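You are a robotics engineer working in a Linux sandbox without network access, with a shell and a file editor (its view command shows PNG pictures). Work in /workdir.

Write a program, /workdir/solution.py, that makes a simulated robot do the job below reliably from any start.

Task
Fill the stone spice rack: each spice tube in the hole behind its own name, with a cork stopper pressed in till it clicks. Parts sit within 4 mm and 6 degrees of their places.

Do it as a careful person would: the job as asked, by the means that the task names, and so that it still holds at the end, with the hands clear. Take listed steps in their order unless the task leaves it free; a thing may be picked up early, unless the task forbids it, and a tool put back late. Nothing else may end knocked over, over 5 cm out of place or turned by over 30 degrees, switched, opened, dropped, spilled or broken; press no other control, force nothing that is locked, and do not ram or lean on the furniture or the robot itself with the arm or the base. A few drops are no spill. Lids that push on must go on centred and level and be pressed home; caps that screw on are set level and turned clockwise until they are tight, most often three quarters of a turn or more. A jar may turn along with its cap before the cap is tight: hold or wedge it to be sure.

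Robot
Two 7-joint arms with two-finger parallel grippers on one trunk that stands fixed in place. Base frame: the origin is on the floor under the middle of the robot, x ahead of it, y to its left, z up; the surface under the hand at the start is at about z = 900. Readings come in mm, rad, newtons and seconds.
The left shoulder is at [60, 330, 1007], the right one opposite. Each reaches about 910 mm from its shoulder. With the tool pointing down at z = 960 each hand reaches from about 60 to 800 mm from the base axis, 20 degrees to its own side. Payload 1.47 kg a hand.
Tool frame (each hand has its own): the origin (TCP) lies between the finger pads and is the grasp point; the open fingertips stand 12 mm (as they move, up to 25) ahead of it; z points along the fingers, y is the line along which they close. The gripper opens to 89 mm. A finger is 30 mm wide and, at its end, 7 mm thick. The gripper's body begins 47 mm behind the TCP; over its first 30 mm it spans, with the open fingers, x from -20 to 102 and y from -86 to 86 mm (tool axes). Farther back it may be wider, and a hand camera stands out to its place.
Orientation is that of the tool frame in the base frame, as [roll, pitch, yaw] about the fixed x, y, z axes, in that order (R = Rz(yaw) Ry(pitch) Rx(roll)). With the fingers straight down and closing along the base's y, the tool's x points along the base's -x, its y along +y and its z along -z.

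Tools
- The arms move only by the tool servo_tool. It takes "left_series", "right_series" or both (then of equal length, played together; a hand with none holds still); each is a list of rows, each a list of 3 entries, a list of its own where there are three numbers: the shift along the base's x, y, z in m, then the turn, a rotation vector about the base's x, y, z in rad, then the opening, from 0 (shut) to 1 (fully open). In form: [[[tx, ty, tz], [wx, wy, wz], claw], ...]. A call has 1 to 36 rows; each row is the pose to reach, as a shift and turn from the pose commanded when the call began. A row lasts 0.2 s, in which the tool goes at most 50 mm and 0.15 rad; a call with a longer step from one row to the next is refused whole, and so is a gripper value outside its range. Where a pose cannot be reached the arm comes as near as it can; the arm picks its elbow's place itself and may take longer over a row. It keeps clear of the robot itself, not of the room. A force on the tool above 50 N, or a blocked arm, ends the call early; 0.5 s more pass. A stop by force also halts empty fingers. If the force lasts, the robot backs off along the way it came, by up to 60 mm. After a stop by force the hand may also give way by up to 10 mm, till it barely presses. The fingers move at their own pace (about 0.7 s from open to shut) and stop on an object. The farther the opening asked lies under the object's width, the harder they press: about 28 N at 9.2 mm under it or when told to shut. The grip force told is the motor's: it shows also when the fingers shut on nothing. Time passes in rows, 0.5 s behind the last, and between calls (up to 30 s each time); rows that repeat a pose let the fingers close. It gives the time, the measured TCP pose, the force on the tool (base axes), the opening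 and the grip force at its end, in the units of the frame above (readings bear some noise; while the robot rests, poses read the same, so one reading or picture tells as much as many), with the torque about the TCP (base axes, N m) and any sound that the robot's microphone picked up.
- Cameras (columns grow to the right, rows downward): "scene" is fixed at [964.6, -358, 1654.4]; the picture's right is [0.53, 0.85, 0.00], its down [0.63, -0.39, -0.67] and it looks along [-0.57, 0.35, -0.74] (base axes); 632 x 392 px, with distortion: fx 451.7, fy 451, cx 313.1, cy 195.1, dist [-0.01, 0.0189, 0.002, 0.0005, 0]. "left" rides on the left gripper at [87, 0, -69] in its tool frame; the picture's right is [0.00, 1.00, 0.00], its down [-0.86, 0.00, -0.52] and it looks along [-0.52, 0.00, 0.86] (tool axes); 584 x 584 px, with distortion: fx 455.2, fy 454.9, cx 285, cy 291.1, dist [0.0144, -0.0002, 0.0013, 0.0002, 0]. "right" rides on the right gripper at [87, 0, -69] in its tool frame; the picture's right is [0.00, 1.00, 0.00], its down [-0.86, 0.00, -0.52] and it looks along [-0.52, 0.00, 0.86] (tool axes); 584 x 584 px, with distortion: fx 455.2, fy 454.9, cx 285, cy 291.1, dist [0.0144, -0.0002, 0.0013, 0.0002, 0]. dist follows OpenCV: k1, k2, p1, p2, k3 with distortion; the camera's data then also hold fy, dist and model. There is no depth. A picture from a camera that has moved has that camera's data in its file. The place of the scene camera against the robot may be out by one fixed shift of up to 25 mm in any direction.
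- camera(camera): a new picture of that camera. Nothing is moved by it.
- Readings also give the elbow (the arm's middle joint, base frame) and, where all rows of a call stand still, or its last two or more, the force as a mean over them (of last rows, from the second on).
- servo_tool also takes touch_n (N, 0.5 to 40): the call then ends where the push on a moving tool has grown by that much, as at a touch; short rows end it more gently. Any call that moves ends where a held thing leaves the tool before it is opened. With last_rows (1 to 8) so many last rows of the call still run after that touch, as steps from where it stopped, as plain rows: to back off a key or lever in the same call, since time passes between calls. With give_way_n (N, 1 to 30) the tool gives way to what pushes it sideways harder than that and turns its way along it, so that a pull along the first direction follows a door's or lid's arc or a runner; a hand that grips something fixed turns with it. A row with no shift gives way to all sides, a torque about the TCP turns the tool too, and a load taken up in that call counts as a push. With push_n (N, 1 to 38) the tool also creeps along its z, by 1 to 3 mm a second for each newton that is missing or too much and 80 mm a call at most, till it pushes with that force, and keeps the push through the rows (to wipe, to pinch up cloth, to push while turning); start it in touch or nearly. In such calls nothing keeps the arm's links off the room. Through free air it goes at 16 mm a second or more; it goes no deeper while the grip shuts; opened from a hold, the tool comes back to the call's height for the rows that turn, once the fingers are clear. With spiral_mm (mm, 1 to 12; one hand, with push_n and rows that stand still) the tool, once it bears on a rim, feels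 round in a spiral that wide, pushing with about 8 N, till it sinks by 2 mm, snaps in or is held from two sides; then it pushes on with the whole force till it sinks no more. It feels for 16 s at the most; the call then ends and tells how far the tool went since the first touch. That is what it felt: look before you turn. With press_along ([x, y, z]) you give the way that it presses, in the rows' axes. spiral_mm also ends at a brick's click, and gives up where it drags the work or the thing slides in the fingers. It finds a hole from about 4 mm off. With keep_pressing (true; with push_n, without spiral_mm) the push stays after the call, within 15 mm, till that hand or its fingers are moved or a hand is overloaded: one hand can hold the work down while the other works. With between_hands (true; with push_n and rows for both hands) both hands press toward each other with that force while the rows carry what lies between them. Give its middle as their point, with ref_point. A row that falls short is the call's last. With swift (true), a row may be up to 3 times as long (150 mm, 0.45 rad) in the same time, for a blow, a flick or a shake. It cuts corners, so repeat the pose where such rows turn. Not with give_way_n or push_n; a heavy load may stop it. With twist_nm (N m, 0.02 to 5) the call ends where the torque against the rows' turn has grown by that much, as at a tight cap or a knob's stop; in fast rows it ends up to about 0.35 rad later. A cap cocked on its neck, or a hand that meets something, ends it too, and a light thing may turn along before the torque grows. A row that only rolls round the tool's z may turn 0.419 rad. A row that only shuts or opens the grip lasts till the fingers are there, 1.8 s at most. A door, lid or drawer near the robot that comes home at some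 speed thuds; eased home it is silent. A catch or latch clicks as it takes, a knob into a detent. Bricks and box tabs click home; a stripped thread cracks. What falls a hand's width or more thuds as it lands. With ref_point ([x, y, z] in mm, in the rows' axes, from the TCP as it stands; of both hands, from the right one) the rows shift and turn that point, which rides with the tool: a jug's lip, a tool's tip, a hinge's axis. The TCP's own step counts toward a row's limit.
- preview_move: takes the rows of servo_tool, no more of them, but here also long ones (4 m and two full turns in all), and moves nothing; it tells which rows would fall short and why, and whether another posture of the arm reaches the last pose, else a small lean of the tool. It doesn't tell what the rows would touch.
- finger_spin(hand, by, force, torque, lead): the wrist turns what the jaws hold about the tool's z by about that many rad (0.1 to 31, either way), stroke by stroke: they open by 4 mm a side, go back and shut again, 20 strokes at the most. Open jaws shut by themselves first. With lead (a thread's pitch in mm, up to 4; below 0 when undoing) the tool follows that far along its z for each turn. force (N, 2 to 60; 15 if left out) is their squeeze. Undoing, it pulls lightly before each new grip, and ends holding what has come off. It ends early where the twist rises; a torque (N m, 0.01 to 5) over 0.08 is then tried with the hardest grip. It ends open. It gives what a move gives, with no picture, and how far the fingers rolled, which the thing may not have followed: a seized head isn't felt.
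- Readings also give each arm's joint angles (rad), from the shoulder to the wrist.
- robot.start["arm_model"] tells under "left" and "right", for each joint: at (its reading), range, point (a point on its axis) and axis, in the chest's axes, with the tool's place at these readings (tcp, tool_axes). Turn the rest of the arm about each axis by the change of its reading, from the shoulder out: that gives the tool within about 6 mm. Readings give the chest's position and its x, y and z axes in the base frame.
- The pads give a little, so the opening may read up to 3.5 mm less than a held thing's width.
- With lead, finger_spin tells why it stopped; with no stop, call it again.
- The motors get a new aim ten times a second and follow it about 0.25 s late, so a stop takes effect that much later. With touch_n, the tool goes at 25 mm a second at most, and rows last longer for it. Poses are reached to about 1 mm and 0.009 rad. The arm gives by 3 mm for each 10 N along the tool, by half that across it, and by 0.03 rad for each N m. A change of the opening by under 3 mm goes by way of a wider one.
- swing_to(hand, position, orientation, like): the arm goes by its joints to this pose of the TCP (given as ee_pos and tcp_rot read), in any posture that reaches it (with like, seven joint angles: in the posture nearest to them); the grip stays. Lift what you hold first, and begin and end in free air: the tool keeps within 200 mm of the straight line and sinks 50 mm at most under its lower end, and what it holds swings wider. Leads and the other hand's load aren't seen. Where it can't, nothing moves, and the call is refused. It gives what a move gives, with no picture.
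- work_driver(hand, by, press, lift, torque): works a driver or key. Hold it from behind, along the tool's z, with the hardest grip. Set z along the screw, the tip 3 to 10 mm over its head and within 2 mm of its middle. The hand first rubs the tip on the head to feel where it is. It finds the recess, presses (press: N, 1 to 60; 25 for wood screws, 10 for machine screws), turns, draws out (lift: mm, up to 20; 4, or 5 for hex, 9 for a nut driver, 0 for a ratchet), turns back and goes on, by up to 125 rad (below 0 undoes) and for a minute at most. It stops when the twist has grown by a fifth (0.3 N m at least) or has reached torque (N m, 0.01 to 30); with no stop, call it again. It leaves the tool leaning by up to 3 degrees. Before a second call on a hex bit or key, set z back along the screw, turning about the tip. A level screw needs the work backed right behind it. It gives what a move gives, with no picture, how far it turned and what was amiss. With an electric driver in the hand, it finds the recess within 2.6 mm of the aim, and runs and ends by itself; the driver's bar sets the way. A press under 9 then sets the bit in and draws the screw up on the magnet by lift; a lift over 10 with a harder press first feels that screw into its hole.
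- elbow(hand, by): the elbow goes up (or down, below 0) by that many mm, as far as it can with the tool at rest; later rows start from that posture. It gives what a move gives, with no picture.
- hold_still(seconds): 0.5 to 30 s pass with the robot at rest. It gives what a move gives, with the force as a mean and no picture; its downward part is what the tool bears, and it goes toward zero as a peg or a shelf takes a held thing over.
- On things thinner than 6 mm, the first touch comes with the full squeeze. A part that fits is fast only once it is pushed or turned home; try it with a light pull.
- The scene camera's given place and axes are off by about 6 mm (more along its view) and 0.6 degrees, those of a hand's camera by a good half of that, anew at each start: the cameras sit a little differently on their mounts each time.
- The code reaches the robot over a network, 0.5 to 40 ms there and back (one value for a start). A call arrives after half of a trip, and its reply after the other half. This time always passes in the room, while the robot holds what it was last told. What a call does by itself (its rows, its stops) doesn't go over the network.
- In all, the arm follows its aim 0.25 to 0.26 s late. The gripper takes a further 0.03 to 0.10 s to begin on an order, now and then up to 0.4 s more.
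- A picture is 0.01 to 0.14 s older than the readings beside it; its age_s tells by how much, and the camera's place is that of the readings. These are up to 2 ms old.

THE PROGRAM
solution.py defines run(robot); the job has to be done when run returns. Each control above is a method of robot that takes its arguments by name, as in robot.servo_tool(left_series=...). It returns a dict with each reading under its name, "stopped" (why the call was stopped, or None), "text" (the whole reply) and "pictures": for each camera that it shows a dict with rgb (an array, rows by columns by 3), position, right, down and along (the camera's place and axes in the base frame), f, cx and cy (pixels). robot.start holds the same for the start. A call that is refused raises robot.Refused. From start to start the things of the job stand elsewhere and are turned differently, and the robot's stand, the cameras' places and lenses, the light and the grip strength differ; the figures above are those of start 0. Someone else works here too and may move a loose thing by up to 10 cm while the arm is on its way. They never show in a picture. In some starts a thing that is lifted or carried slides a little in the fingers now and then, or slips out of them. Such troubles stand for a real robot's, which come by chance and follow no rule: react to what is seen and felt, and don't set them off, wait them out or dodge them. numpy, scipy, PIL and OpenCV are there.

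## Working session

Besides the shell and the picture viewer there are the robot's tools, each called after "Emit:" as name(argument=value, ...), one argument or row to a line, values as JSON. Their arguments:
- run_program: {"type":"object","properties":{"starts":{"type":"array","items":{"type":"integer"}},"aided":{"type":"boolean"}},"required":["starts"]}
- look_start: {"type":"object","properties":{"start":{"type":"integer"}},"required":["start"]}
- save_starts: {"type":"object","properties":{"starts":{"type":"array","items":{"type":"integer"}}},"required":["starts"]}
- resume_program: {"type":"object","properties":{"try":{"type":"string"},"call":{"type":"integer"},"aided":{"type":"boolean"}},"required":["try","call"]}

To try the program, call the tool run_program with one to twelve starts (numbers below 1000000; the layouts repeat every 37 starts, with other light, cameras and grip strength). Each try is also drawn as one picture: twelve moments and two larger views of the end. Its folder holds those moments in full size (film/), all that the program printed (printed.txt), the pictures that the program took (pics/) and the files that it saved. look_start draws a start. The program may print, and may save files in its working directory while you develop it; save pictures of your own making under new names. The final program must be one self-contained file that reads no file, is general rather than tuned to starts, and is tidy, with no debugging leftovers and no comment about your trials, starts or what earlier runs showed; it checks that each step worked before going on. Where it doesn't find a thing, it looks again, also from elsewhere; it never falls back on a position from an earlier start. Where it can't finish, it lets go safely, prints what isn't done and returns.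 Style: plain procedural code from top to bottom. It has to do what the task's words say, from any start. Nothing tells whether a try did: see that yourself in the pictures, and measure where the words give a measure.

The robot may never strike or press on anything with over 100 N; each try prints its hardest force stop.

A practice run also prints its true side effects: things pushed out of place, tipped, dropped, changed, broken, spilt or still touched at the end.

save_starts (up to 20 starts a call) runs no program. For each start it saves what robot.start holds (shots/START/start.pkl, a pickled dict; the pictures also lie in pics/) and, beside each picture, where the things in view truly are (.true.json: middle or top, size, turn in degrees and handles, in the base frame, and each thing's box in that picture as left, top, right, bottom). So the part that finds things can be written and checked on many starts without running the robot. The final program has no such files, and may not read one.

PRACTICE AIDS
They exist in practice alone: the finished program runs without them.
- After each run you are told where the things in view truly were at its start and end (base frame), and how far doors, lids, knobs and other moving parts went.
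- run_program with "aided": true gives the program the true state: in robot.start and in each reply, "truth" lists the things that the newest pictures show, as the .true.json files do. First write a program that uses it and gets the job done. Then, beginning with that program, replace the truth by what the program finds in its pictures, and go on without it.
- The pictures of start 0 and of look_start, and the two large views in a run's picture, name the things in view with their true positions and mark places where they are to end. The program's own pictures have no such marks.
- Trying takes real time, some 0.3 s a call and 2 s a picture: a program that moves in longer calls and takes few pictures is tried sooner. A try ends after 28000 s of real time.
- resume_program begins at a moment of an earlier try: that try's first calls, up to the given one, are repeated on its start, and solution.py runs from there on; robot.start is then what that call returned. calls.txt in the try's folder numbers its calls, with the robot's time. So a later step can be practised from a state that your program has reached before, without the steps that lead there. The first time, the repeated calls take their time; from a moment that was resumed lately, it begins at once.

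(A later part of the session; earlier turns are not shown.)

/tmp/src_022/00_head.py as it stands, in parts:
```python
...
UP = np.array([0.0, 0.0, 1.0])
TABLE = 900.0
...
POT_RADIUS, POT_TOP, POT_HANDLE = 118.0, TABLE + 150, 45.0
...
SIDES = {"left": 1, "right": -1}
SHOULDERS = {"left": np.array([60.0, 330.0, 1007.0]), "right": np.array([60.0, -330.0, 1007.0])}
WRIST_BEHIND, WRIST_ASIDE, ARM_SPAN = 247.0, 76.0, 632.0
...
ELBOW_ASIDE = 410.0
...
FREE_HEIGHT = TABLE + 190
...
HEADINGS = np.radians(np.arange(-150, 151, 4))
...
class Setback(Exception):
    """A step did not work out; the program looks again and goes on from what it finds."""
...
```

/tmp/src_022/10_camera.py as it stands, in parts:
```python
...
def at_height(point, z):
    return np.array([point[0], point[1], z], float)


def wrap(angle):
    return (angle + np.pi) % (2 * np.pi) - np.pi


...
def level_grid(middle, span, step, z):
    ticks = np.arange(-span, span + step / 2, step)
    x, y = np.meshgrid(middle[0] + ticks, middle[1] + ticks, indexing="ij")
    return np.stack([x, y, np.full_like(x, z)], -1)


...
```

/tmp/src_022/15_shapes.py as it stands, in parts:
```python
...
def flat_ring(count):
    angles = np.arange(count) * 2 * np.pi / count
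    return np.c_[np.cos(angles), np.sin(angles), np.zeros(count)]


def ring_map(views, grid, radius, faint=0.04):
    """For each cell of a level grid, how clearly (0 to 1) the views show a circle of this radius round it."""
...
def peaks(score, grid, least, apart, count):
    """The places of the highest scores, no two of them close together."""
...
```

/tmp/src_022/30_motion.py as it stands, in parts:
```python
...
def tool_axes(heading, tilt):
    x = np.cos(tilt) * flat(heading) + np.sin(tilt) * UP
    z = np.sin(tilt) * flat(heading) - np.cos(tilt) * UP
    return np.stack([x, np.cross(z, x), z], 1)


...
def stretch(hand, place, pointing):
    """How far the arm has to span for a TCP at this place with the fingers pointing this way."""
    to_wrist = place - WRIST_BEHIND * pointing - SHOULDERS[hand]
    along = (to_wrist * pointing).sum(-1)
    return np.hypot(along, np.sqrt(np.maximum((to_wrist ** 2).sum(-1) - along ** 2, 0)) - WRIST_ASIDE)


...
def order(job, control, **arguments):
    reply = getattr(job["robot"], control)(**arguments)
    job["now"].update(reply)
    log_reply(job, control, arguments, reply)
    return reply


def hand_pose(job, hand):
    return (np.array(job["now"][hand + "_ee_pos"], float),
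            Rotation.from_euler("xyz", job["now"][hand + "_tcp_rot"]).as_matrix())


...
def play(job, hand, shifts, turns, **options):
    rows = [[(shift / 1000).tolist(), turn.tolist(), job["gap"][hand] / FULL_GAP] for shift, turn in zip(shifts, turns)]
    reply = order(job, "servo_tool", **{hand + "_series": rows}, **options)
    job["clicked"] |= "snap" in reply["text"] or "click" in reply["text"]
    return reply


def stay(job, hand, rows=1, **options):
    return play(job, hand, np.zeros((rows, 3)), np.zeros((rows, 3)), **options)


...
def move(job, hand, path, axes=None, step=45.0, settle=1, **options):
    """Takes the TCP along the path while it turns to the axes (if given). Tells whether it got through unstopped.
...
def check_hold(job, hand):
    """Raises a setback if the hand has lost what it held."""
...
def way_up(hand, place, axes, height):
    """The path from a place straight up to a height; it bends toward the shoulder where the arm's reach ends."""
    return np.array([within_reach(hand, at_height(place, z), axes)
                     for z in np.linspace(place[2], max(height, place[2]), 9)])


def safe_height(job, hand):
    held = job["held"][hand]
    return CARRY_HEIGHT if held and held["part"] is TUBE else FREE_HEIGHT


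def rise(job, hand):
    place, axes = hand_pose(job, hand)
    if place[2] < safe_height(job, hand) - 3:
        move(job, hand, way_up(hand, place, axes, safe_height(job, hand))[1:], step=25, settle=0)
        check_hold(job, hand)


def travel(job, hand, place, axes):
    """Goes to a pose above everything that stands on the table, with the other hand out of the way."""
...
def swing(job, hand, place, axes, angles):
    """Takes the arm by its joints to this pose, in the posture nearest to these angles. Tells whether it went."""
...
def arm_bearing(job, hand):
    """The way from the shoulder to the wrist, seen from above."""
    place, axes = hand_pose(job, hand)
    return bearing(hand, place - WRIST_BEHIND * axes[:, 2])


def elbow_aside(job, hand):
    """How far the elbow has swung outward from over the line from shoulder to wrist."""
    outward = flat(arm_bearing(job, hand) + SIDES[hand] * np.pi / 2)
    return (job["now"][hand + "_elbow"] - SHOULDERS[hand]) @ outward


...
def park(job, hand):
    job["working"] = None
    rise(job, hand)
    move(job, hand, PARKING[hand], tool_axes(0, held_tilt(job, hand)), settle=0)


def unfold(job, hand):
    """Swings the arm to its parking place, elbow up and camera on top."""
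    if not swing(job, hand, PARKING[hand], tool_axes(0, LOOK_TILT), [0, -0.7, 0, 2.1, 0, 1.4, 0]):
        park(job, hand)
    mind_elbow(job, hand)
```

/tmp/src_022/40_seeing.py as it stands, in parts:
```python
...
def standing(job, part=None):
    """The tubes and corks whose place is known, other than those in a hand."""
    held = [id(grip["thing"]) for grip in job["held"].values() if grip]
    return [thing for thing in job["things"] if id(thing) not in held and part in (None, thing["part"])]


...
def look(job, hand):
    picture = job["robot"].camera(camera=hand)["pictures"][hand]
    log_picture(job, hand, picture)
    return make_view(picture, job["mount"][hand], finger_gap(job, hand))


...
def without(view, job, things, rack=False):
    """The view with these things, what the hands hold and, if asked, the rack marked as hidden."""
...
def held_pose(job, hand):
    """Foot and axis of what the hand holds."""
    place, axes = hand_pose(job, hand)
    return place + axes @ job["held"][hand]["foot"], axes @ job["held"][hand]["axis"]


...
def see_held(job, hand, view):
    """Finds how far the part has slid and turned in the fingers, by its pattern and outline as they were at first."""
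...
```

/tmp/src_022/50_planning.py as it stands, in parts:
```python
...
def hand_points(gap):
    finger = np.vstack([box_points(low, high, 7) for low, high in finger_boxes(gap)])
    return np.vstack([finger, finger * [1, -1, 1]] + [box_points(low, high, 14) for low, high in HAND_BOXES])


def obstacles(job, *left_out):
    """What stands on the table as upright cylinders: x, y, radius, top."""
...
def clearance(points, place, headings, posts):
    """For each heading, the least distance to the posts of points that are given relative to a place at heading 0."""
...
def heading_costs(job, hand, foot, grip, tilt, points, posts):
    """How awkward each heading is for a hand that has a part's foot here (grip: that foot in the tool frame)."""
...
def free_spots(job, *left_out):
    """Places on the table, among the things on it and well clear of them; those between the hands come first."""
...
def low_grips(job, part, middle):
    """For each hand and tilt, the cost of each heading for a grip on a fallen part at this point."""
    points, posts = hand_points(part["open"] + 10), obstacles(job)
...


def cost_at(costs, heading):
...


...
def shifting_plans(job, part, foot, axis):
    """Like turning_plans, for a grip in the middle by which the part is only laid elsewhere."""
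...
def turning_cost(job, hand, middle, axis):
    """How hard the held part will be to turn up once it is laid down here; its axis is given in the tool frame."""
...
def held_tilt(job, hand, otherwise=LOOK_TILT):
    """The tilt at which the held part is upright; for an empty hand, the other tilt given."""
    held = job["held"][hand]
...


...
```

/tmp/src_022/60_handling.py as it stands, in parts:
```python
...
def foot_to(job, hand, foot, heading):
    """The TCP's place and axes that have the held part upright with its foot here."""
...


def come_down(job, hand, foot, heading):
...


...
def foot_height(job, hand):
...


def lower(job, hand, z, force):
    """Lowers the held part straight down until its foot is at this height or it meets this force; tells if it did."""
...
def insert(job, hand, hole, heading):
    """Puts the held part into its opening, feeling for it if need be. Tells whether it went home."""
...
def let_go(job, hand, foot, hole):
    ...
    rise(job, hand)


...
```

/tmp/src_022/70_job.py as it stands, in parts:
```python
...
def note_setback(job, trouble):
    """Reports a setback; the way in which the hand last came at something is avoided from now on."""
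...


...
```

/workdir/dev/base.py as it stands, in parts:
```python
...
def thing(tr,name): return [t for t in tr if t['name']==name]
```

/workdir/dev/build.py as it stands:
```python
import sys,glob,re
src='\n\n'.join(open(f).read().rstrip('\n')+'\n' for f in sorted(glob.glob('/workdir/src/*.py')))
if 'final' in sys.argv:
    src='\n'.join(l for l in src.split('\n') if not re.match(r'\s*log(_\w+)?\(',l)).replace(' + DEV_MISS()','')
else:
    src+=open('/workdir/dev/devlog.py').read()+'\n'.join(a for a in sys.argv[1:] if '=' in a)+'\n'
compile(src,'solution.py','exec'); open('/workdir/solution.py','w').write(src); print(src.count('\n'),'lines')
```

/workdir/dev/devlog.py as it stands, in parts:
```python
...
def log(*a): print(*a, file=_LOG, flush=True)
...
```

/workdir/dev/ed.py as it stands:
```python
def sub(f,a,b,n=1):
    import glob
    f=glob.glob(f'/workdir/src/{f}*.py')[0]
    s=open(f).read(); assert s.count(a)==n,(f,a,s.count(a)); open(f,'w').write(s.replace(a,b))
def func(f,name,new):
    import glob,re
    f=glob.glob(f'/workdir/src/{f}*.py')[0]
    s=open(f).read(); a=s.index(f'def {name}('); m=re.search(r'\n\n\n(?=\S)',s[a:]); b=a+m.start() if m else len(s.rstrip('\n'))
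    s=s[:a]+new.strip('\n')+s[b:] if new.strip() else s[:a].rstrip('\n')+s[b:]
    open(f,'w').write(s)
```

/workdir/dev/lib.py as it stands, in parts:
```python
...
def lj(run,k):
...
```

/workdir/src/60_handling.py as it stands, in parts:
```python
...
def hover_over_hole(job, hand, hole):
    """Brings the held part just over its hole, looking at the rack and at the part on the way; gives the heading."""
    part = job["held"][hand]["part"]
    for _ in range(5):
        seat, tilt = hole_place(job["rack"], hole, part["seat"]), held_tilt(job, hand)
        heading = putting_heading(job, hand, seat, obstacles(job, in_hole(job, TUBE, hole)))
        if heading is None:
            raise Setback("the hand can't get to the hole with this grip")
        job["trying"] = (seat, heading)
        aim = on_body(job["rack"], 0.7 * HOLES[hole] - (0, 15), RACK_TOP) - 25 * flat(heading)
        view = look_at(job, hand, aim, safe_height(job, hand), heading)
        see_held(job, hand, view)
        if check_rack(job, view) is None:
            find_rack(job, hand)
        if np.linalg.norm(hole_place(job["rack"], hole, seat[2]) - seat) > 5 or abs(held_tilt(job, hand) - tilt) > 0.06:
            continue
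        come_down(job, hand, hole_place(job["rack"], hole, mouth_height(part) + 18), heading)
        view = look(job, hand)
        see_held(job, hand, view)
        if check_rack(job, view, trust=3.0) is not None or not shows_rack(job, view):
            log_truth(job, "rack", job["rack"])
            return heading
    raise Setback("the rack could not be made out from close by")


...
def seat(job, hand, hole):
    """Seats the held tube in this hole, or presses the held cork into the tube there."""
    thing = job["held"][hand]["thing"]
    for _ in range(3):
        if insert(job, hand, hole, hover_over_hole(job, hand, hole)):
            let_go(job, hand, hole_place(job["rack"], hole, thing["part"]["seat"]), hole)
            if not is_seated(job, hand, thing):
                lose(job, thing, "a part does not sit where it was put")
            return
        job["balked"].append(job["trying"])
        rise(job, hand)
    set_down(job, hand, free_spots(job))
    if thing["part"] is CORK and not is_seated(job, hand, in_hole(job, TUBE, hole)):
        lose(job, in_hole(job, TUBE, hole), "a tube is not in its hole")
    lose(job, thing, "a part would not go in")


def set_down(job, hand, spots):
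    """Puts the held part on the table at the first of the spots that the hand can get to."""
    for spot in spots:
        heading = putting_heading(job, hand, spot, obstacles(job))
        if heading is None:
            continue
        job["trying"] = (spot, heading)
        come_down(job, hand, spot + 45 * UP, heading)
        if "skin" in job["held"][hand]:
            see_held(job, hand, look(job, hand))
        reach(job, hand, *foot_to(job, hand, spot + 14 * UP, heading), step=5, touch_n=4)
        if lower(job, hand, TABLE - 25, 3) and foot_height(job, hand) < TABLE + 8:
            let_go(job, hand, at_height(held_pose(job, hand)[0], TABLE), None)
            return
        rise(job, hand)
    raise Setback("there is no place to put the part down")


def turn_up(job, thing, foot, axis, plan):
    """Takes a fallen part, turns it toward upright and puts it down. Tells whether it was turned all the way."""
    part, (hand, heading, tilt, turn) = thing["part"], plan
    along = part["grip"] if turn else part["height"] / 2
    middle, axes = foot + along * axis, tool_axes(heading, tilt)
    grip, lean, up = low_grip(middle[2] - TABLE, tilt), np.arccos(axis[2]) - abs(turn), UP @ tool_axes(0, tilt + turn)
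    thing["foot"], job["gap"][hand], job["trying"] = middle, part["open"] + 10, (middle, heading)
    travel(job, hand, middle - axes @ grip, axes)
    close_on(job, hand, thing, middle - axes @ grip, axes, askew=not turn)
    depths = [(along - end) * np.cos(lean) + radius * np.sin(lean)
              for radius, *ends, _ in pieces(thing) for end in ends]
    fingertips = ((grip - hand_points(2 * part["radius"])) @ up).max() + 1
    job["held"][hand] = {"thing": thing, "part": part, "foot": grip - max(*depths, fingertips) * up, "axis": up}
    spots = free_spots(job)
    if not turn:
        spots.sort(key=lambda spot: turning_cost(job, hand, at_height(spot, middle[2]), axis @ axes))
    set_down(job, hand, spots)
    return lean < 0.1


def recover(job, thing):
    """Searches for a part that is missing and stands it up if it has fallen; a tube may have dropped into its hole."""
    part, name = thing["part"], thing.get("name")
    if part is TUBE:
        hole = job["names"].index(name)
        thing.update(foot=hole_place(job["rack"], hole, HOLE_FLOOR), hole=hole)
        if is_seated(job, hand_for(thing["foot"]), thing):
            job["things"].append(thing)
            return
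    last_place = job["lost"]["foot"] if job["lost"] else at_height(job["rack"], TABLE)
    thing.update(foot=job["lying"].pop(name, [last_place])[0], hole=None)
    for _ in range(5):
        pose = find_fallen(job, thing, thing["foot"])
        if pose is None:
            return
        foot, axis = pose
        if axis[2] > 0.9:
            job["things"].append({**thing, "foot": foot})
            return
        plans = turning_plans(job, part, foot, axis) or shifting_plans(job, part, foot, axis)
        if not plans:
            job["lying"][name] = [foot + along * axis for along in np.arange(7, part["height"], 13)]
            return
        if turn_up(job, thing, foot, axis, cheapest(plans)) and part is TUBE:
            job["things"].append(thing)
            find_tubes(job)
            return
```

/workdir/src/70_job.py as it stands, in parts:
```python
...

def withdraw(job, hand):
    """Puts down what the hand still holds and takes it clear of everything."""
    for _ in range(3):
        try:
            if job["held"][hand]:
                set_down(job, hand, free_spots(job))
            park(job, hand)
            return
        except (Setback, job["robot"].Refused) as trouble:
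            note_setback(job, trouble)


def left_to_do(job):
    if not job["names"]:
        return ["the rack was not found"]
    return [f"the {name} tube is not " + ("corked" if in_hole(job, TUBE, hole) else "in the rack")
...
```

```bash
cd /workdir && python - <<'E'
exec(open('dev/ed.py').read())
# 1 wrist flip
func('30','tuck_elbow','''
def wrist_flipped(job, hand):
    """Whether the forearm has turned half round, so that the wrist bends the way in which it has little room."""
    angles = job["now"][hand + "_joint angles"]
    return abs(angles[4]) > 1.6 and angles[5] < -0.3


def untwist(job, hand):
    """Untwists shoulder and wrist, with the elbow just inside that line; for a wide swing the hand goes up first."""
    angles, flipped = job["now"][hand + "_joint angles"], wrist_flipped(job, hand)
    lean, lift = angles[1] * np.cos(angles[2]), np.outer((0.5, 1), 50 * UP)
    inward, wide = 0.35 * np.sign(lean), abs(angles[2]) > 1 or flipped
    wrist = [wrap(angles[4] + np.pi), -angles[5], wrap(angles[6] + np.pi)] if flipped else angles[4:]
    if wide:
        play(job, hand, lift, 0 * lift)
    swing(job, hand, *hand_pose(job, hand),
          [inward - SIDES[hand] * arm_bearing(job, hand), lean, -inward, angles[3], *wrist])
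    if wide:
        play(job, hand, -lift, 0 * lift)
''')
func('30','mind_elbow','''
def mind_elbow(job, hand):
    """Keeps the elbow high and close to the robot, since there may be a wall beside it, and the arm untwisted."""
    place, axes = hand_pose(job, hand)
    if abs(elbow_aside(job, hand)) > 110 and place[2] > FREE_HEIGHT - 60:
        order(job, "elbow", hand=hand, by=150)
    far_out = abs(job["now"][hand + "_elbow"][1]) > ELBOW_ASIDE - 45 and elbow_aside(job, hand) > -20
    twisted = abs(job["now"][hand + "_joint angles"][2]) > 1 or wrist_flipped(job, hand)
    if (far_out or twisted) and place[2] > safe_height(job, hand) - 15 \\
            and stretch(hand, place + 50 * UP, axes[:, 2]) < ARM_SPAN - 25:
        untwist(job, hand)
''')
E
cat > dev/flip_run.py <<'E'
def run(robot):
    job = {"robot": robot, "now": dict(robot.start), "working": "right", "clicked": False,
           "gap": dict.fromkeys(SHOULDERS, 36.0), "held": dict.fromkeys(SHOULDERS)}
    _sw = robot.swing_to
    def sw(**k):
        try: return _sw(**k)
        except robot.Refused as e: log("REFUSED", e); raise
    robot.swing_to = sw
    stay(job, "right"); mind_elbow(job, "right")
    if wrist_flipped(job, "right"): unfold(job, "right")
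    travel(job, "right", np.array([560, -115, 1130.0]), tool_axes(0.4, 0.17))
E
python dev/build.py "$(cat dev/flip_run.py)"
```

```text
1988 lines
```

Emit:
resume_program(
  try="022_start471",
  call=726,
)

```text
start 471: the program ran to its end; ended at 937 s after 4 calls; force stops 0; side effects: sr stopper0 on the floor; picture: runs/023_start471/film.png
truly, at the start (base frame, mm): stone spice rack middle [660.0, -10.0, 919.0], turned -3.0 degrees; cinnamon tube middle [622.0, 264.0, 963.0], turned -148.0 degrees; cloves tube middle [656.0, 214.0, 963.0], turned -123.0 degrees; star anise tube middle [648.0, 305.0, 963.0], turned -98.0 degrees; cardamom tube middle [708.0, 295.0, 963.0], turned -148.0 degrees; orange peel tube middle [596.0, 224.0, 963.0], turned -123.0 degrees; allspice tube middle [682.0, 254.0, 963.0], turned -98.0 degrees; ginger tube middle [630.0, 174.0, 963.0], turned -148.0 degrees; cork stopper middle [525.0, -176.0, 913.0], turned -69.0 degrees; cork stopper middle [598.0, -239.0, 913.0], turned 123.0 degrees; cork stopper middle [568.0, -452.0, 913.0], turned -82.0 degrees; cork stopper middle [501.0, -254.0, 913.0], turned -116.0 degrees; cork stopper middle [518.0, -329.0, 913.0], turned -124.0 degrees; cork stopper middle [670.0, -252.0, 913.0], turned -101.0 degrees; cork stopper middle [629.0, -336.0, 913.0], turned -97.0 degrees; tube carrier middle [646.0, 249.0, 915.0], turned -123.0 degrees
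truly, at the end (base frame, mm): stone spice rack middle [660.0, -10.0, 919.0], turned -3.0 degrees; cinnamon tube middle [726.0, -86.0, 914.0], turned -107.0 degrees; cloves tube middle [574.0, 10.0, 963.0], turned -102.0 degrees; star anise tube middle [618.0, 7.0, 963.0], turned -158.0 degrees; cardamom tube middle [660.0, 4.0, 963.0], turned -164.0 degrees; orange peel tube middle [703.0, 1.0, 963.0], turned -166.0 degrees; allspice tube middle [713.0, -209.0, 914.0], turned 103.0 degrees; ginger tube middle [789.0, -4.0, 963.0], turned -168.0 degrees; cork stopper middle [723.0, -343.0, 13.0], turned 161.0 degrees; cork stopper middle [789.0, -8.0, 1026.0], turned 140.0 degrees; cork stopper middle [770.0, -24.0, 953.0], turned 162.0 degrees; cork stopper middle [501.0, -254.0, 913.0], turned -116.0 degrees; cork stopper middle [518.0, -329.0, 913.0], turned -124.0 degrees; cork stopper middle [671.0, -257.0, 913.0], turned -102.0 degrees; cork stopper middle [629.0, -336.0, 913.0], turned -97.0 degrees; tube carrier middle [645.0, 250.0, 915.0], turned -122.0 degrees
```

```bash
cd /workdir && cat runs/023_start471/log.txt | cut -c1-260; grep -n "^FALLEN\|^SETBACK\|^DROPPED" runs/022_start471/log.txt | cut -c1-200 | head -20; tail -5 runs/022_start471/printed.txt | cut -c1-300
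```

```text
  #1 t933.1 servo r  [ 529.3 -124.1 1136.9] [23.4 57.4] F [-0.1, -1.0, -0.1] g 36.0 el [ -52 -220 1259] q [-0.52 -0.67  0.85  2.36  1.26  0.43 -0.91] 
  #2 t934.6 elbow r {'by': 150} [ 529.6 -124.3 1136.3] [23.4 57.4] F [0.9, 0.5, -0.4] g 36.0 el [ -22 -324 1292] q [ 0.14 -0.45  0.32  2.46  0.5   0.12 -0.38] ['right hand out of reach, approached as far as the arm can: row 1']
  #3 t935.7 servo r  [ 543.7 -119.9 1133.1] [23.2 37.1] F [0.5, -0.2, 0.1] g 36.0 el [  18 -305 1299] q [-0.08 -0.32  0.44  2.13  0.25  0.66 -0.18] 
  #4 t937.2 servo r  [ 559.2 -116.4 1130.4] [22.8  9.7] F [-0.5, 0.8, 0.8] g 36.0 el [ 140 -311 1292] q [-0.09  0.12  0.54  1.5  -0.08  1.38  0.05] 
466:DROPPED allspice [ 598.3 -118.7 1210.2]
467:SETBACK a part slipped out of the fingers
846:DROPPED cinnamon [ 616.4 -124.2 1169.2]
847:SETBACK a part slipped out of the fingers
1074:DROPPED cork [ 517.5 -176.7 1012.2]
1075:SETBACK a part slipped out of the fingers
1117:FALLEN cork [ 528.37 -156.5   913.72] [0.13 0.95 0.3 ] ('cork stopper', [528.0, -157.0, 914.0], -31.0, 73)
1171:SETBACK the right hand was held up on its way
1178:SETBACK the right hand was held up on its way
1185:SETBACK the right hand was held up on its way
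1190:SETBACK the right hand was held up on its way
1194:SETBACK the right hand was held up on its way
Setback: the right hand was held up on its way
Setback: the right hand was held up on its way
Setback: the right hand was held up on its way
Setback: the right hand was held up on its way
Not done: the cinnamon tube is not corked; the cloves tube is not corked; the star anise tube is not corked; the cardamom tube is not corked; the orange peel tube is not corked
```

```bash
cd /workdir && cat > dev/flip_run.py <<'E'
def run(robot):
    job = {"robot": robot, "now": dict(robot.start), "working": "right", "clicked": False,
           "gap": dict.fromkeys(SHOULDERS, 36.0), "held": dict.fromkeys(SHOULDERS)}
    _sw = robot.swing_to
    def sw(**k):
        try: return _sw(**k)
        except robot.Refused as e: log("REFUSED", e); raise
    robot.swing_to = sw
    for hand in ("right", "left"):
        unfold(job, hand)
    for p, a, q in (((540, -124, 1140), (22, 58), [1.05, -0.22, -0.39, 2.14, 2.12, -0.35, -2.06]),
                    ((534, -126, 1126), (22, 51), [1.58, -0.22, -0.91, 1.84, 2.53, -0.61, -2.57]),
                    ((528, -131, 1165), (23, 44), [-0.57, 0.02, 1.01, 1.5, 3.0, -0.86, -3.0]),
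                    ((516, -133, 1200), (23, 31), [0.26, 0.55, 0.54, 0.46, 2.74, -1.6, -3.02])):
        log("CASE", p, a)
        try:
            travel(job, "right", np.array([540, -124, 1140.0]), tool_axes(*np.radians((22, 58))))
            swing(job, "right", np.array([540, -124, 1140.0]), tool_axes(*np.radians((22, 58))), [1.05, -0.22, -0.39, 2.14, 2.8, -0.35, -2.8])
            now, axes = hand_pose(job, "right"); w = Rotation.from_matrix(tool_axes(*np.radians(a)) @ axes.T).as_rotvec()
            s = np.linspace(0, 1, 7)[1:, None]
            play(job, "right", s * (p - now), s * w)
            log("FLIPPED", wrist_flipped(job, "right"))
            mind_elbow(job, "right")
            if wrist_flipped(job, "right"): unfold(job, "right")
            travel(job, "right", np.array([560, -115, 1130.0]), tool_axes(0.4, 0.17))
        except Setback as e: log("SETBACK", e)
E
python dev/build.py "$(cat dev/flip_run.py)"
```

```text
2003 lines
```

Emit:
run_program(
  starts=[471],
  aided=true,
)

```text
start 471: the program ran to its end; ended at 81 s after 51 calls; force stops 0; side effects: none; picture: runs/024_start471/film.png
truly, at the start (base frame, mm): stone spice rack middle [660.0, -10.0, 919.0], turned -3.0 degrees; cinnamon tube middle [622.0, 264.0, 963.0], turned -148.0 degrees; cloves tube middle [656.0, 214.0, 963.0], turned -123.0 degrees; star anise tube middle [648.0, 305.0, 963.0], turned -98.0 degrees; cardamom tube middle [708.0, 295.0, 963.0], turned -148.0 degrees; orange peel tube middle [596.0, 224.0, 963.0], turned -123.0 degrees; allspice tube middle [682.0, 254.0, 963.0], turned -98.0 degrees; ginger tube middle [630.0, 174.0, 963.0], turned -148.0 degrees; cork stopper middle [525.0, -176.0, 913.0], turned -69.0 degrees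; cork stopper middle [598.0, -239.0, 913.0], turned 123.0 degrees; cork stopper middle [568.0, -452.0, 913.0], turned -82.0 degrees; cork stopper middle [501.0, -254.0, 913.0], turned -116.0 degrees; cork stopper middle [518.0, -329.0, 913.0], turned -124.0 degrees; cork stopper middle [670.0, -252.0, 913.0], turned -101.0 degrees; cork stopper middle [629.0, -336.0, 913.0], turned -97.0 degrees; tube carrier middle [646.0, 249.0, 915.0], turned -123.0 degrees
truly, at the end (base frame, mm): stone spice rack middle [660.0, -10.0, 919.0], turned -3.0 degrees; cinnamon tube middle [622.0, 264.0, 963.0], turned -148.0 degrees; cloves tube middle [656.0, 214.0, 963.0], turned -123.0 degrees; star anise tube middle [648.0, 305.0, 963.0], turned -98.0 degrees; cardamom tube middle [708.0, 295.0, 963.0], turned -148.0 degrees; orange peel tube middle [596.0, 224.0, 963.0], turned -123.0 degrees; allspice tube middle [682.0, 254.0, 963.0], turned -98.0 degrees; ginger tube middle [630.0, 174.0, 963.0], turned -148.0 degrees; cork stopper middle [525.0, -176.0, 913.0], turned -69.0 degrees; cork stopper middle [598.0, -239.0, 913.0], turned 123.0 degrees; cork stopper middle [568.0, -452.0, 913.0], turned -82.0 degrees; cork stopper middle [501.0, -254.0, 913.0], turned -116.0 degrees; cork stopper middle [518.0, -329.0, 913.0], turned -124.0 degrees; cork stopper middle [670.0, -252.0, 913.0], turned -101.0 degrees; cork stopper middle [629.0, -336.0, 913.0], turned -97.0 degrees; tube carrier middle [646.0, 249.0, 915.0], turned -123.0 degrees
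```

```bash
cd /workdir && cat runs/024_start471/log.txt | sed -E 's/ F \[[^]]*\]//; s/ +/ /g' | cut -c1-300
```

```text
 #1 t3.2 swing r [ 480.3 -450.4 1200. ] [-0.1 30.9] g 88.7 el [ -39 -346 1286] q [ 0.01 -0.51 -0.26 2.04 0. 1.08 -0.26] 
 #2 t6.5 swing l [ 480.1 339.8 1200.1] [ 0. 31.] g 88.9 el [ -46 285 1282] q [-0.31 -0.57 0.19 2.09 0.18 1.08 -0.16] 
CASE (540, -124, 1140) (22, 58)
 #3 t7.7 servo r [ 487.1 -408.5 1194.1] [ 2.8 34.2] g 36.2 el [ -49 -344 1281] q [ 0.04 -0.56 -0.21 2.13 0.02 0.98 -0.23] 
 #4 t8.5 servo r [ 495.1 -368.5 1183.8] [ 5.1 37.8] g 36.2 el [ -59 -347 1279] q [ 0.06 -0.6 -0.15 2.23 0.03 0.85 -0.2 ] 
 #5 t9.2 servo r [ 502.1 -327.8 1179.5] [ 8.2 41.1] g 36.2 el [ -66 -346 1276] q [ 0.1 -0.61 -0.1 2.29 0.06 0.75 -0.18] 
 #6 t9.9 servo r [ 509.8 -288.3 1169.3] [11. 44.6] g 36.2 el [ -64 -350 1276] q [ 0.14 -0.61 -0.06 2.36 0.09 0.62 -0.17] 
 #7 t10.7 servo r [ 517.8 -249.3 1161.7] [13.7 47.9] g 36.2 el [ -57 -351 1278] q [ 0.18 -0.59 -0.01 2.41 0.1 0.49 -0.15] 
 #8 t11.4 servo r [ 526.6 -204. 1155.5] [16.5 51.2] g 36.2 el [ -45 -353 1285] q [ 0.21 -0.54 0.05 2.43 0.12 0.36 -0.12] 
 #9 t12.1 servo r [ 532.8 -163.8 1149.2] [19.5 54.5] g 36.2 el [ -27 -347 1290] q [ 0.26 -0.48 0.09 2.45 0.14 0.23 -0.11] 
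 #10 t13.0 servo r [ 540. -124.8 1138.7] [21.9 58.2] g 36.2 el [ -7 -342 1298] q [ 0.27 -0.4 0.14 2.46 0.14 0.07 -0.08] 
 #11 t16.8 swing r [ 539.9 -123.5 1139.9] [21.9 58. ] g 36.2 el [ 74 -355 1304] q [ 1.13 -0.21 -0.5 1.92 2.51 -0.47 -2.51] 
 #12 t18.5 servo r [ 539.7 -124.8 1140.1] [21.9 58. ] g 36.2 el [ 78 -357 1304] q [ 1.13 -0.21 -0.5 1.92 2.51 -0.47 -2.51] 
FLIPPED True
 #13 t19.4 servo r [ 539.9 -124. 1189.8] [21.9 58. ] g 36.2 el [ 90 -360 1300] q [ 1.38 -0.21 -0.72 1.74 2.57 -0.62 -2.62] 
 #14 t23.3 swing r [ 539.7 -124.1 1188.8] [21.9 58. ] g 36.2 el [ -5 -373 1296] q [ 0.48 -0.44 -0.08 2.34 -0.19 0.23 0.17] 
 #15 t24.2 servo r [ 541.4 -123.6 1141.3] [21.8 58.1] g 36.2 el [ 0 -360 1297] q [ 0.44 -0.4 -0.06 2.45 -0.21 0.08 0.2 ] 
 #16 t25.1 servo r [ 546.4 -121. 1137.9] [22.4 44.3] g 36.2 el [ 24 -360 1302] q [ 0.54 -0.34 -0.12 2.24 -0.12 0.46 0.1 ] 
 #17 t26.0 servo r [ 551. -119.3 1134.2] [22.3 30.5] g 36.2 el [ 56 -341 1304] q [ 0.56 -0.2 -0.13 1.99 -0.05 0.83 0.05] 
 #18 t27.1 servo r [ 558.3 -116.6 1130.9] [22.7 16.5] g 36.2 el [ 108 -313 1299] q [ 0.55 -0. -0.15 1.67 -0.01 1.19 0.01] 
 #19 t28.0 servo r [ 559.1 -114.3 1130. ] [22.7 9.5] g 36.2 el [ 135 -294 1295] q [ 0.55 0.11 -0.15 1.49 0.02 1.38 0. ] 
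CASE (534, -126, 1126) (22, 51)
 #20 t29.3 servo r [ 548.1 -119.8 1135.4] [22.4 37.4] g 36.2 el [ 38 -352 1303] q [ 0.54 -0.28 -0.12 2.12 -0.08 0.65 0.07] 
 #21 t30.2 servo r [ 542.4 -123.2 1139.1] [22.1 51.1] g 36.2 el [ 10 -360 1298] q [ 0.49 -0.38 -0.09 2.35 -0.15 0.28 0.14] 
 #22 t31.2 servo r [ 540.2 -123.7 1140.1] [22.2 57.9] g 36.2 el [ 1 -362 1296] q [ 0.44 -0.4 -0.06 2.45 -0.19 0.08 0.18] 
 #23 t35.1 swing r [ 540. -123.4 1139.8] [21.9 58.1] g 36.2 el [ 74 -354 1305] q [ 1.1 -0.21 -0.48 1.92 2.53 -0.46 -2.53] 
 #24 t36.9 servo r [ 534.6 -126.3 1126.7] [22. 50.8] g 36.2 el [ 96 -350 1300] q [ 1.47 -0.18 -0.86 1.81 2.66 -0.6 -2.69] 
FLIPPED True
 #25 t37.8 servo r [ 532.7 -126.2 1176.4] [22. 50.8] g 36.2 el [ 113 -352 1303] q [ 1.72 -0.19 -1.05 1.64 2.66 -0.76 -2.72] 
 #26 t41.8 swing r [ 532.7 -126.3 1176.6] [22. 51.] g 36.2 el [ -2 -376 1293] q [ 0.55 -0.44 -0.12 2.29 -0.18 0.4 0.16] 
 #27 t42.7 servo r [ 531.9 -125.3 1125.1] [22. 51.] g 36.2 el [ 4 -372 1294] q [ 0.51 -0.41 -0.11 2.41 -0.21 0.25 0.19] 
 #28 t43.7 servo r [ 541.1 -122.3 1127.6] [22.4 37.2] g 36.2 el [ 35 -356 1303] q [ 0.58 -0.3 -0.16 2.16 -0.1 0.63 0.09] 
 #29 t44.6 servo r [ 551.8 -119.1 1128.9] [22.5 23.5] g 36.2 el [ 77 -330 1305] q [ 0.59 -0.12 -0.17 1.86 -0.04 1. 0.04] 
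 #30 t45.7 servo r [ 559. -114.7 1129.8] [22.9 9.6] g 36.2 el [ 134 -294 1295] q [ 0.58 0.11 -0.18 1.49 0.02 1.38 -0.01] 
CASE (528, -131, 1165) (23, 44)
 #31 t47.0 servo r [ 550.3 -119.8 1136.6] [22.3 37.2] g 36.2 el [ 41 -352 1304] q [ 0.57 -0.27 -0.15 2.11 -0.09 0.65 0.08] 
 #32 t47.9 servo r [ 542.1 -123.7 1137.3] [22.1 51.3] g 36.2 el [ 12 -366 1300] q [ 0.52 -0.38 -0.11 2.36 -0.18 0.27 0.15] 
 #33 t49.0 swing r [ 542.1 -123.5 1136.9] [22.3 51.2] g 36.2 el [ -3 -343 1298] q [ 0.29 -0.38 0.11 2.37 0.08 0.26 -0.04] 
 #34 t49.9 servo r [ 540.2 -124.4 1140.2] [21.7 58.1] g 36.2 el [ -7 -343 1296] q [ 0.28 -0.4 0.13 2.46 0.08 0.07 -0.02] 
 #35 t53.5 swing r [ 540.3 -124.4 1139.8] [22.2 57.9] g 36.2 el [ 77 -355 1304] q [ 1.15 -0.21 -0.52 1.92 2.52 -0.47 -2.53] 
 #36 t55.4 servo r [ 527.3 -130.3 1164.3] [22.8 44.2] g 36.2 el [ 114 -317 1298] q [ 1.99 -0.04 -1.53 1.52 3.05 -0.85 -3.06] 
FLIPPED True
 #37 t56.3 servo r [ 528.1 -130.1 1215.2] [22.8 44.1] g 36.2 el [ 151 -338 1290] q [ 2.44 -0.24 -1.7 1.3 2.68 -1.06 -2.83] 
 #38 t60.3 swing r [ 528. -130.4 1215.3] [22.7 44.5] g 36.2 el [ -24 -285 1289] q [-0.25 -0.48 0.51 2.06 0.44 0.75 -0.3 ] 
 #39 t61.2 servo r [ 528.9 -131.1 1166.2] [22.7 44.2] g 36.2 el [ -27 -285 1289] q [-0.21 -0.48 0.51 2.2 0.48 0.62 -0.33] 
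 #40 t62.5 servo r [ 548.1 -120.4 1143.6] [23.2 23.4] g 36.2 el [ 62 -295 1304] q [-0.34 -0.17 0.68 1.82 0.14 1.05 -0.1 ] 
 #41 t63.7 servo r [ 559.1 -114.7 1130.1] [22.7 10. ] g 36.2 el [ 143 -318 1293] q [-0.29 0.13 0.77 1.5 -0.11 1.37 0.08] 
CASE (516, -133, 1200) (23, 31)
 #42 t64.8 servo r [ 550.6 -119.2 1134.1] [22.6 30.4] g 36.2 el [ 37 -289 1302] q [-0.34 -0.26 0.66 1.98 0.25 0.85 -0.16] 
 #43 t66.4 servo r [ 540.1 -123.2 1139.1] [21.8 57.9] g 36.2 el [ -21 -300 1291] q [-0.06 -0.44 0.51 2.41 0.71 0.14 -0.51] 
 #44 t69.3 swing r [ 540.4 -123.2 1139.6] [22.2 57.8] g 36.2 el [ 79 -354 1302] q [ 1.13 -0.2 -0.51 1.91 2.54 -0.47 -2.54] 
 #45 t71.3 servo r [ 515. -133.5 1200.5] [22.8 31.2] g 36.2 el [ 213 -324 1262] q [ 2.84 -0.47 -1.81 1.05 2.44 -1.43 -2.75] 
FLIPPED True
 #46 t72.2 servo r [ 515.1 -133.9 1233.9] [22.9 31.3] g 36.2 el [ 235 -291 1244] q [ 3.06 -0.6 -1.72 0.74 2.18 -1.65 -2.76] ['right hand out of reach, approached as far as the arm can: row 2 (row 2: joint 1, 6 at its end (1 is at the shoulder); short by 16.0 mm and 0.0 rad)']
 #47 t77.2 swing r [ 515.4 -134.1 1234. ] [22.7 31.5] g 36.2 el [ 27 -343 1301] q [ 0.4 -0.29 0. 1.79 0. 1.09 0.01] 
 #48 t78.1 servo r [ 514.4 -134.3 1184.4] [22.7 31.3] g 36.2 el [ 18 -345 1303] q [ 0.4 -0.33 0. 1.97 0. 0.96 0.01] 
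 #49 t79.0 servo r [ 526. -128.5 1169.1] [22.8 25.7] g 36.2 el [ 46 -332 1302] q [ 0.4 -0.23 0.01 1.87 -0. 1.05 0.01] 
 #50 t80.0 servo r [ 547.7 -120. 1143.6] [22.8 15.4] g 36.2 el [ 103 -313 1302] q [ 0.4 -0.02 0.01 1.64 0. 1.25 0.01] 
 #51 t81.1 servo r [ 560.8 -113.8 1132.4] [23.2 9.7] g 36.2 el [ 138 -296 1293] q [ 0.4 0.11 0.01 1.48 -0.01 1.38 0.01] 
```

```bash
cd /workdir && python - <<'E'
exec(open('dev/ed.py').read())
func('60','set_down','''
def set_down(job, hand, spots):
    """Puts the held part on the table at the first of the spots that the hand can get to.

    A touch that comes too early is taken for the table only if it comes at the same height at another spot.
    """
    touches = []
    for spot in spots:
        heading = putting_heading(job, hand, spot, obstacles(job))
        if heading is None:
            continue
        job["trying"] = (spot, heading)
        come_down(job, hand, spot + 60 * UP, heading)
        if "skin" in job["held"][hand]:
            see_held(job, hand, look(job, hand))
        clear = move(job, hand, *foot_to(job, hand, spot + 14 * UP, heading), step=5, touch_n=4)
        check_hold(job, hand)
        if not clear or lower(job, hand, TABLE - 25, 3):
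            height = foot_height(job, hand)
            if height < TABLE + 8 or any(abs(height - touch) < 3 for touch in touches):
                let_go(job, hand, at_height(held_pose(job, hand)[0], TABLE), None)
                return
            touches.append(height)
        rise(job, hand)
    raise Setback("there is no place to put the part down")
''')
func('70','withdraw','''
def withdraw(job, hand):
    """Puts down what the hand still holds, at last on whatever lies under it, and takes the hand clear."""
    for choosy in (True, True, False, False):
        try:
            if job["held"][hand] and choosy:
                set_down(job, hand, free_spots(job))
            elif job["held"][hand]:
                lower(job, hand, TABLE - 25, 3)
                let_go(job, hand, held_pose(job, hand)[0], None)
            park(job, hand)
            return
        except (Setback, job["robot"].Refused) as trouble:
            note_setback(job, trouble)
''')
func('50','turning_plans','''
def turning_plans(part, grips, axis):
    """Of these low grips, those by which a change of tilt turns a part up: cost, hand, heading, tilt and that change.

    A part that is upside down gets a quarter turn.
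    """
    lean, plans = np.arccos(np.clip(axis[2], -1, 1)), []
    for (hand, tilt, costs), sense in itertools.product(grips, (1, -1)):
        turn = sense * (lean if lean < 3 else 1.4)
        if part["tilts"][0] < tilt + turn < part["tilts"][1]:
            heading = np.arctan2(sense * axis[1], sense * axis[0]) if lean < 3 else HEADINGS[costs.argmin()]
            plans.append((cost_at(costs, heading), hand, heading, tilt, turn))
    return [(cost + abs(tilt - 0.3) + abs(tilt + turn - 0.3), hand, heading, tilt, turn)
            for cost, hand, heading, tilt, turn in plans if cost < 8]
''')
func('50','turning_cost','')
func('50','putting_heading','''
def putting_costs(job, hand, foot, posts):
    """How awkward each heading is for putting the held part down here, and for turning it up later if it will lie."""
    held, tilt = job["held"][hand], held_tilt(job, hand)
    points = np.vstack([hand_points(held["part"]["loose"]), *held.get("outline", [])])
    costs = heading_costs(job, hand, foot, held["foot"], tilt, points, posts)
    if "lying" in held:
        grips = low_grips(job, held["part"], foot + held["part"]["radius"] * UP)
        later = [turning_plans(held["part"], grips, tool_axes(heading, tilt) @ held["lying"]) for heading in HEADINGS]
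        costs += [min((plan[0] for plan in plans), default=30) for plans in later]
    return costs


def putting_heading(job, hand, foot, posts):
    """The best heading to bring the held part's foot down here with a clear way in, or None."""
    held, tilt = job["held"][hand], held_tilt(job, hand)
    points, ring = hand_points(held["part"]["loose"]), held["part"]["radius"] * flat_ring(16)
    costs = putting_costs(job, hand, foot, posts)
    for k in np.argsort(costs)[:np.isfinite(costs).sum()]:
        axes = tool_axes(HEADINGS[k], tilt)
        body = np.vstack([points @ axes.T, axes @ held["foot"] + ring])
        path = way_up(hand, foot - axes @ held["foot"] + 45 * UP, axes, safe_height(job, hand))
        if all(clearance(body, place, np.zeros(1), posts)[0] > 1.5 for place in path):
            log("putting", round(costs[k], 1), np.degrees([tilt, HEADINGS[k]]))
            return HEADINGS[k]
    return None
''')
sub('60','''    spots = free_spots(job)
    if not turn:
        spots.sort(key=lambda spot: turning_cost(job, hand, at_height(spot, middle[2]), axis @ axes))
''','''    spots = free_spots(job)
    if not turn:
        spine = grip + np.outer(np.linspace(-along - 8, along + 8, 12), axis @ axes)
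        job["held"][hand].update(lying=axis @ axes, outline=[spine + (0, side, 0) for side in (-22, 0, 22)])
        spots.sort(key=lambda spot: putting_costs(job, hand, spot, obstacles(job)).min())
''')
sub('60','''    for _ in range(5):
        pose = find_fallen''','''    for tries_left in range(5, -1, -1):
        pose = find_fallen''')
sub('60','''        plans = turning_plans(job, part, foot, axis) or shifting_plans(job, part, foot, axis)
        if not plans:
''','''        plans = (turning_plans(part, low_grips(job, part, foot + part["grip"] * axis), axis)
                 or shifting_plans(job, part, foot, axis))
        if not plans or not tries_left:
''')
E
grep -n "^pot\|^FALLEN\|^SETBACK\|^plan\|^DROPPED" runs/022_start452/log.txt | cut -c1-170 | tail -32
```

```text
820:plan [0.73, 0.44, 1.57, 'star anise', 'right', None]
868:plan [0.3, 0.44, -0.03, 'cloves', 'right', None]
909:plan [0.07, 0.44, 0.73, 'cinnamon', 'right', None]
956:plan [1.57, 0.86, 0.1, 'cork', 'right', None]
984:DROPPED cork [ 782.3 -291.9 1051. ]
985:SETBACK a part slipped out of the fingers
1110:FALLEN cork [ 576.43 -255.07  913.5 ] [0. 0. 1.] ('cork stopper', [576.0, -256.0, 913.0], -68.0, 0)
1112:plan [1.87, 0.75, -0.03, 'cork', 'right', None]
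1168:plan [0.75, 0.65, -0.17, 'cork', 'right', None]
1227:plan [0.23, 0.54, -0.03, 'cork', 'right', None]
1285:plan [0.07, 0.44, -0.31, 'cork', 'right', None]
1312:DROPPED cork [ 447.4 -452.6 1016.7]
1313:SETBACK a part slipped out of the fingers
1363:FALLEN cork [ 486.37 -456.85  913.72] [0.95 0.1  0.3 ] ('cork stopper', [487.0, -458.0, 914.0], -82.0, 73)
1364:plan [1.3, 'right', 0.1, -0.26, 1.27]
1438:FALLEN cork [ 508.54 -158.06  913.5 ] [0. 0. 1.] ('cork stopper', [508.0, -159.0, 913.0], -90.0, 0)
1440:plan [0.06, 0.54, 0.38, 'cork', 'right', None]
1492:plan [0.03, 0.44, 0.17, 'cork', 'right', None]
1511:SETBACK the fingers did not close on the part
1561:FALLEN cork [ 463.53 -304.07  913.5 ] [0. 0. 1.] ('cork stopper', [463.0, -305.0, 913.0], -66.0, 0)
1563:plan [0.03, 0.44, 0.17, 'cork', 'right', None]
1614:plan [0.15, 0.44, 0.31, 'cork', 'right', None]
1666:SETBACK a part is missing
1692:plan [0.34, 0.65, 0.03, 'cork', 'right', None]
1710:SETBACK the right hand was held up on its way
1740:plan [0.97, 0.65, -0.38, 'cork', 'right', None]
1756:SETBACK a part is no longer where it was
2027:SETBACK a part is missing
2062:plan [1.3, 0.65, 0.38, 'cork', 'right', None]
2082:SETBACK the right hand was held up on its way
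2111:plan [3.32, 0.65, -0.59, 'cork', 'right', None]
2128:SETBACK the right hand was held up on its way
```

```bash
cd /workdir && cat > /tmp/t10.py <<'E'
import sys; sys.path.insert(0,'/workdir/dev')
from lib import *
import os
for run in sys.argv[1:]:
    d=f'/workdir/runs/{run}'
    n=len(glob.glob(d+'/j*.pkl')); out=[]; t=time.time(); m=0
    for k in range(1,n+1):
        job=pickle.load(open(f'{d}/j{k:03d}.pkl','rb'))
        if job['rack'] is None or not job['mount'][job['hand']].any(): continue
        p,R=hand_pose(job,job['hand'])
        if p[2]<1040 or k%2 : continue
        if p[2]<1150 and p[0]<680: continue
        job,hand,view=lj(run,k); known=job['pots']; m+=1
        grid = level_grid((700, -200), 520, 2.5, TABLE)
        clear=[without(view, job, standing(job), rack=True)]
        S=ring_map(clear, grid, POT_RADIUS)
        for middle in peaks(S, grid, 0.25, 2 * POT_RADIUS, 3):
            others = np.array([thing["foot"] for thing in standing(job)] + [at_height(job["rack"], TABLE)])
            if np.linalg.norm(others - middle, axis=1).min() > POT_RADIUS and middle[0] > others[:, 0].min():
                out.append((k,int(p[2]),int(middle[0]),int(middle[1]),round(float(S[np.linalg.norm(grid-middle,axis=-1)<1][0]),2)))
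    print(run,m,round((time.time()-t)/m,2),[q[:2].tolist() for q in known]); print('   ',' '.join('%d@%d:(%d,%d)%.2f'%o for o in out))
E
python /tmp/t10.py 022_start452 022_start445 022_start447 022_start451 & python /tmp/t10.py 022_start454 022_start463 021_start419 022_start477; wait
```

```text
022_start454 14 0.27 [[772.5, -612.5]]
    14@1190:(745,235)0.40 16@1239:(770,-602)0.49 68@1238:(770,-602)0.53 68@1238:(1015,-277)0.40 76@1091:(1005,-277)0.28 92@1238:(630,242)0.25 120@1083:(767,-607)0.51 120@1083:(1012,-272)0.26
022_start463 13 0.22 [[667.5, -502.5], [915.0, -175.0]]
    16@1240:(667,-502)0.56 16@1240:(915,-175)0.38 64@1239:(672,-502)0.26 100@1241:(912,-182)0.45 124@1240:(912,-182)0.47 130@1240:(912,-182)0.46
021_start419 33 0.2 [[720.0, -502.5], [955.0, -177.5]]
    18@1239:(720,-502)0.42 78@1240:(502,132)0.28 80@1094:(960,-175)0.53 82@1240:(960,-177)0.55 82@1240:(722,-502)0.27 84@1238:(957,-175)0.42 84@1238:(680,272)0.30 84@1238:(490,132)0.27 86@1238:(717,-505)0.69 86@1238:(960,-170)0.43 88@1241:(977,172)0.32 88@1241:(680,270)0.26 98@1084:(725,-500)0.49 98@1084:(960,-172)0.28 110@1078:(962,-172)0.58 112@1239:(960,-175)0.57 112@1239:(717,-500)0.37 114@1128:(722,-500)0.40 116@1240:(717,-505)0.69 116@1240:(960,-170)0.44 118@1238:(957,-175)0.42 118@1238:(680,272)0.31 118@1238:(490,132)0.25 124@1239:(497,132)0.35 126@1238:(725,-510)0.49 126@1238:(957,-172)0.27 128@1079:(962,-172)0.58 130@1238:(960,-175)0.56 130@1238:(720,-510)0.39 132@1128:(725,-500)0.40 134@1239:(717,-505)0.68 134@1239:(960,-170)0.44 136@1237:(957,-175)0.41 136@1237:(490,162)0.31 142@1239:(497,132)0.33 144@1240:(725,-510)0.50 144@1240:(965,-177)0.29 146@1078:(962,-172)0.58 148@1240:(960,-175)0.57 148@1240:(717,-500)0.38 150@1130:(725,-500)0.41 152@1238:(717,-505)0.68 152@1238:(957,-170)0.45 154@1240:(957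,-175)0.42 154@1240:(490,162)0.30 158@1238:(497,130)0.33
022_start477 14 0.16 [[820.0, -602.5]]
    14@1189:(742,160)0.35 16@1239:(822,-602)0.39 100@1241:(1055,-277)0.28 104@1241:(820,-602)0.38
022_start452 41 0.23 [[772.5, -602.5]]
    22@1050:(1010,-285)0.34 22@1050:(1007,222)0.32 22@1050:(850,-100)0.25 32@1190:(707,95)0.28 34@1189:(770,-602)0.35 36@1087:(730,90)0.26 52@1051:(1007,-275)0.29 82@1241:(1010,-282)0.41 82@1241:(490,95)0.33 84@1239:(1012,-280)0.55 96@1089:(1012,-282)0.41 98@1090:(1010,-282)0.40 104@1089:(1010,-282)0.33 114@1240:(1010,-282)0.42 146@1241:(770,-602)0.47 148@1083:(1007,-275)0.62 150@1242:(770,-602)0.48 152@1081:(1010,-275)0.57 154@1238:(1010,-275)0.53 154@1238:(772,-602)0.50 158@1239:(767,-602)0.63 158@1239:(1010,-270)0.40 176@1240:(770,-602)0.49 178@1083:(1010,-275)0.62 180@1240:(770,-602)0.48 182@1081:(1010,-275)0.52 182@1081:(772,-602)0.29
022_start445 17 0.18 [[770.0, -452.5]]
    18@1239:(770,-452)0.40 66@1090:(777,-450)0.33 96@1240:(767,-455)0.38 124@1081:(770,-457)0.57
022_start447 12 0.17 [[767.5, -405.0]]
    18@1240:(780,-407)0.40 32@1187:(1012,-82)0.46 34@1188:(767,-405)0.55 38@1237:(1015,-77)0.35
022_start451 23 0.17 [[727.5, -510.0]]
    18@1238:(722,-502)0.42 26@1242:(957,-175)0.30 32@1189:(987,160)0.31 32@1189:(800,2)0.27 32@1189:(752,245)0.26 34@1190:(730,-505)0.46 36@1088:(962,-180)0.37 36@1088:(800,2)0.29 78@1241:(957,-175)0.29 112@1240:(962,-175)0.51 112@1240:(722,-512)0.48 112@1240:(800,5)0.28 114@1129:(722,-502)0.41 124@1242:(957,-175)0.41 152@1240:(957,-175)0.42 154@1236:(722,-502)0.41
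```

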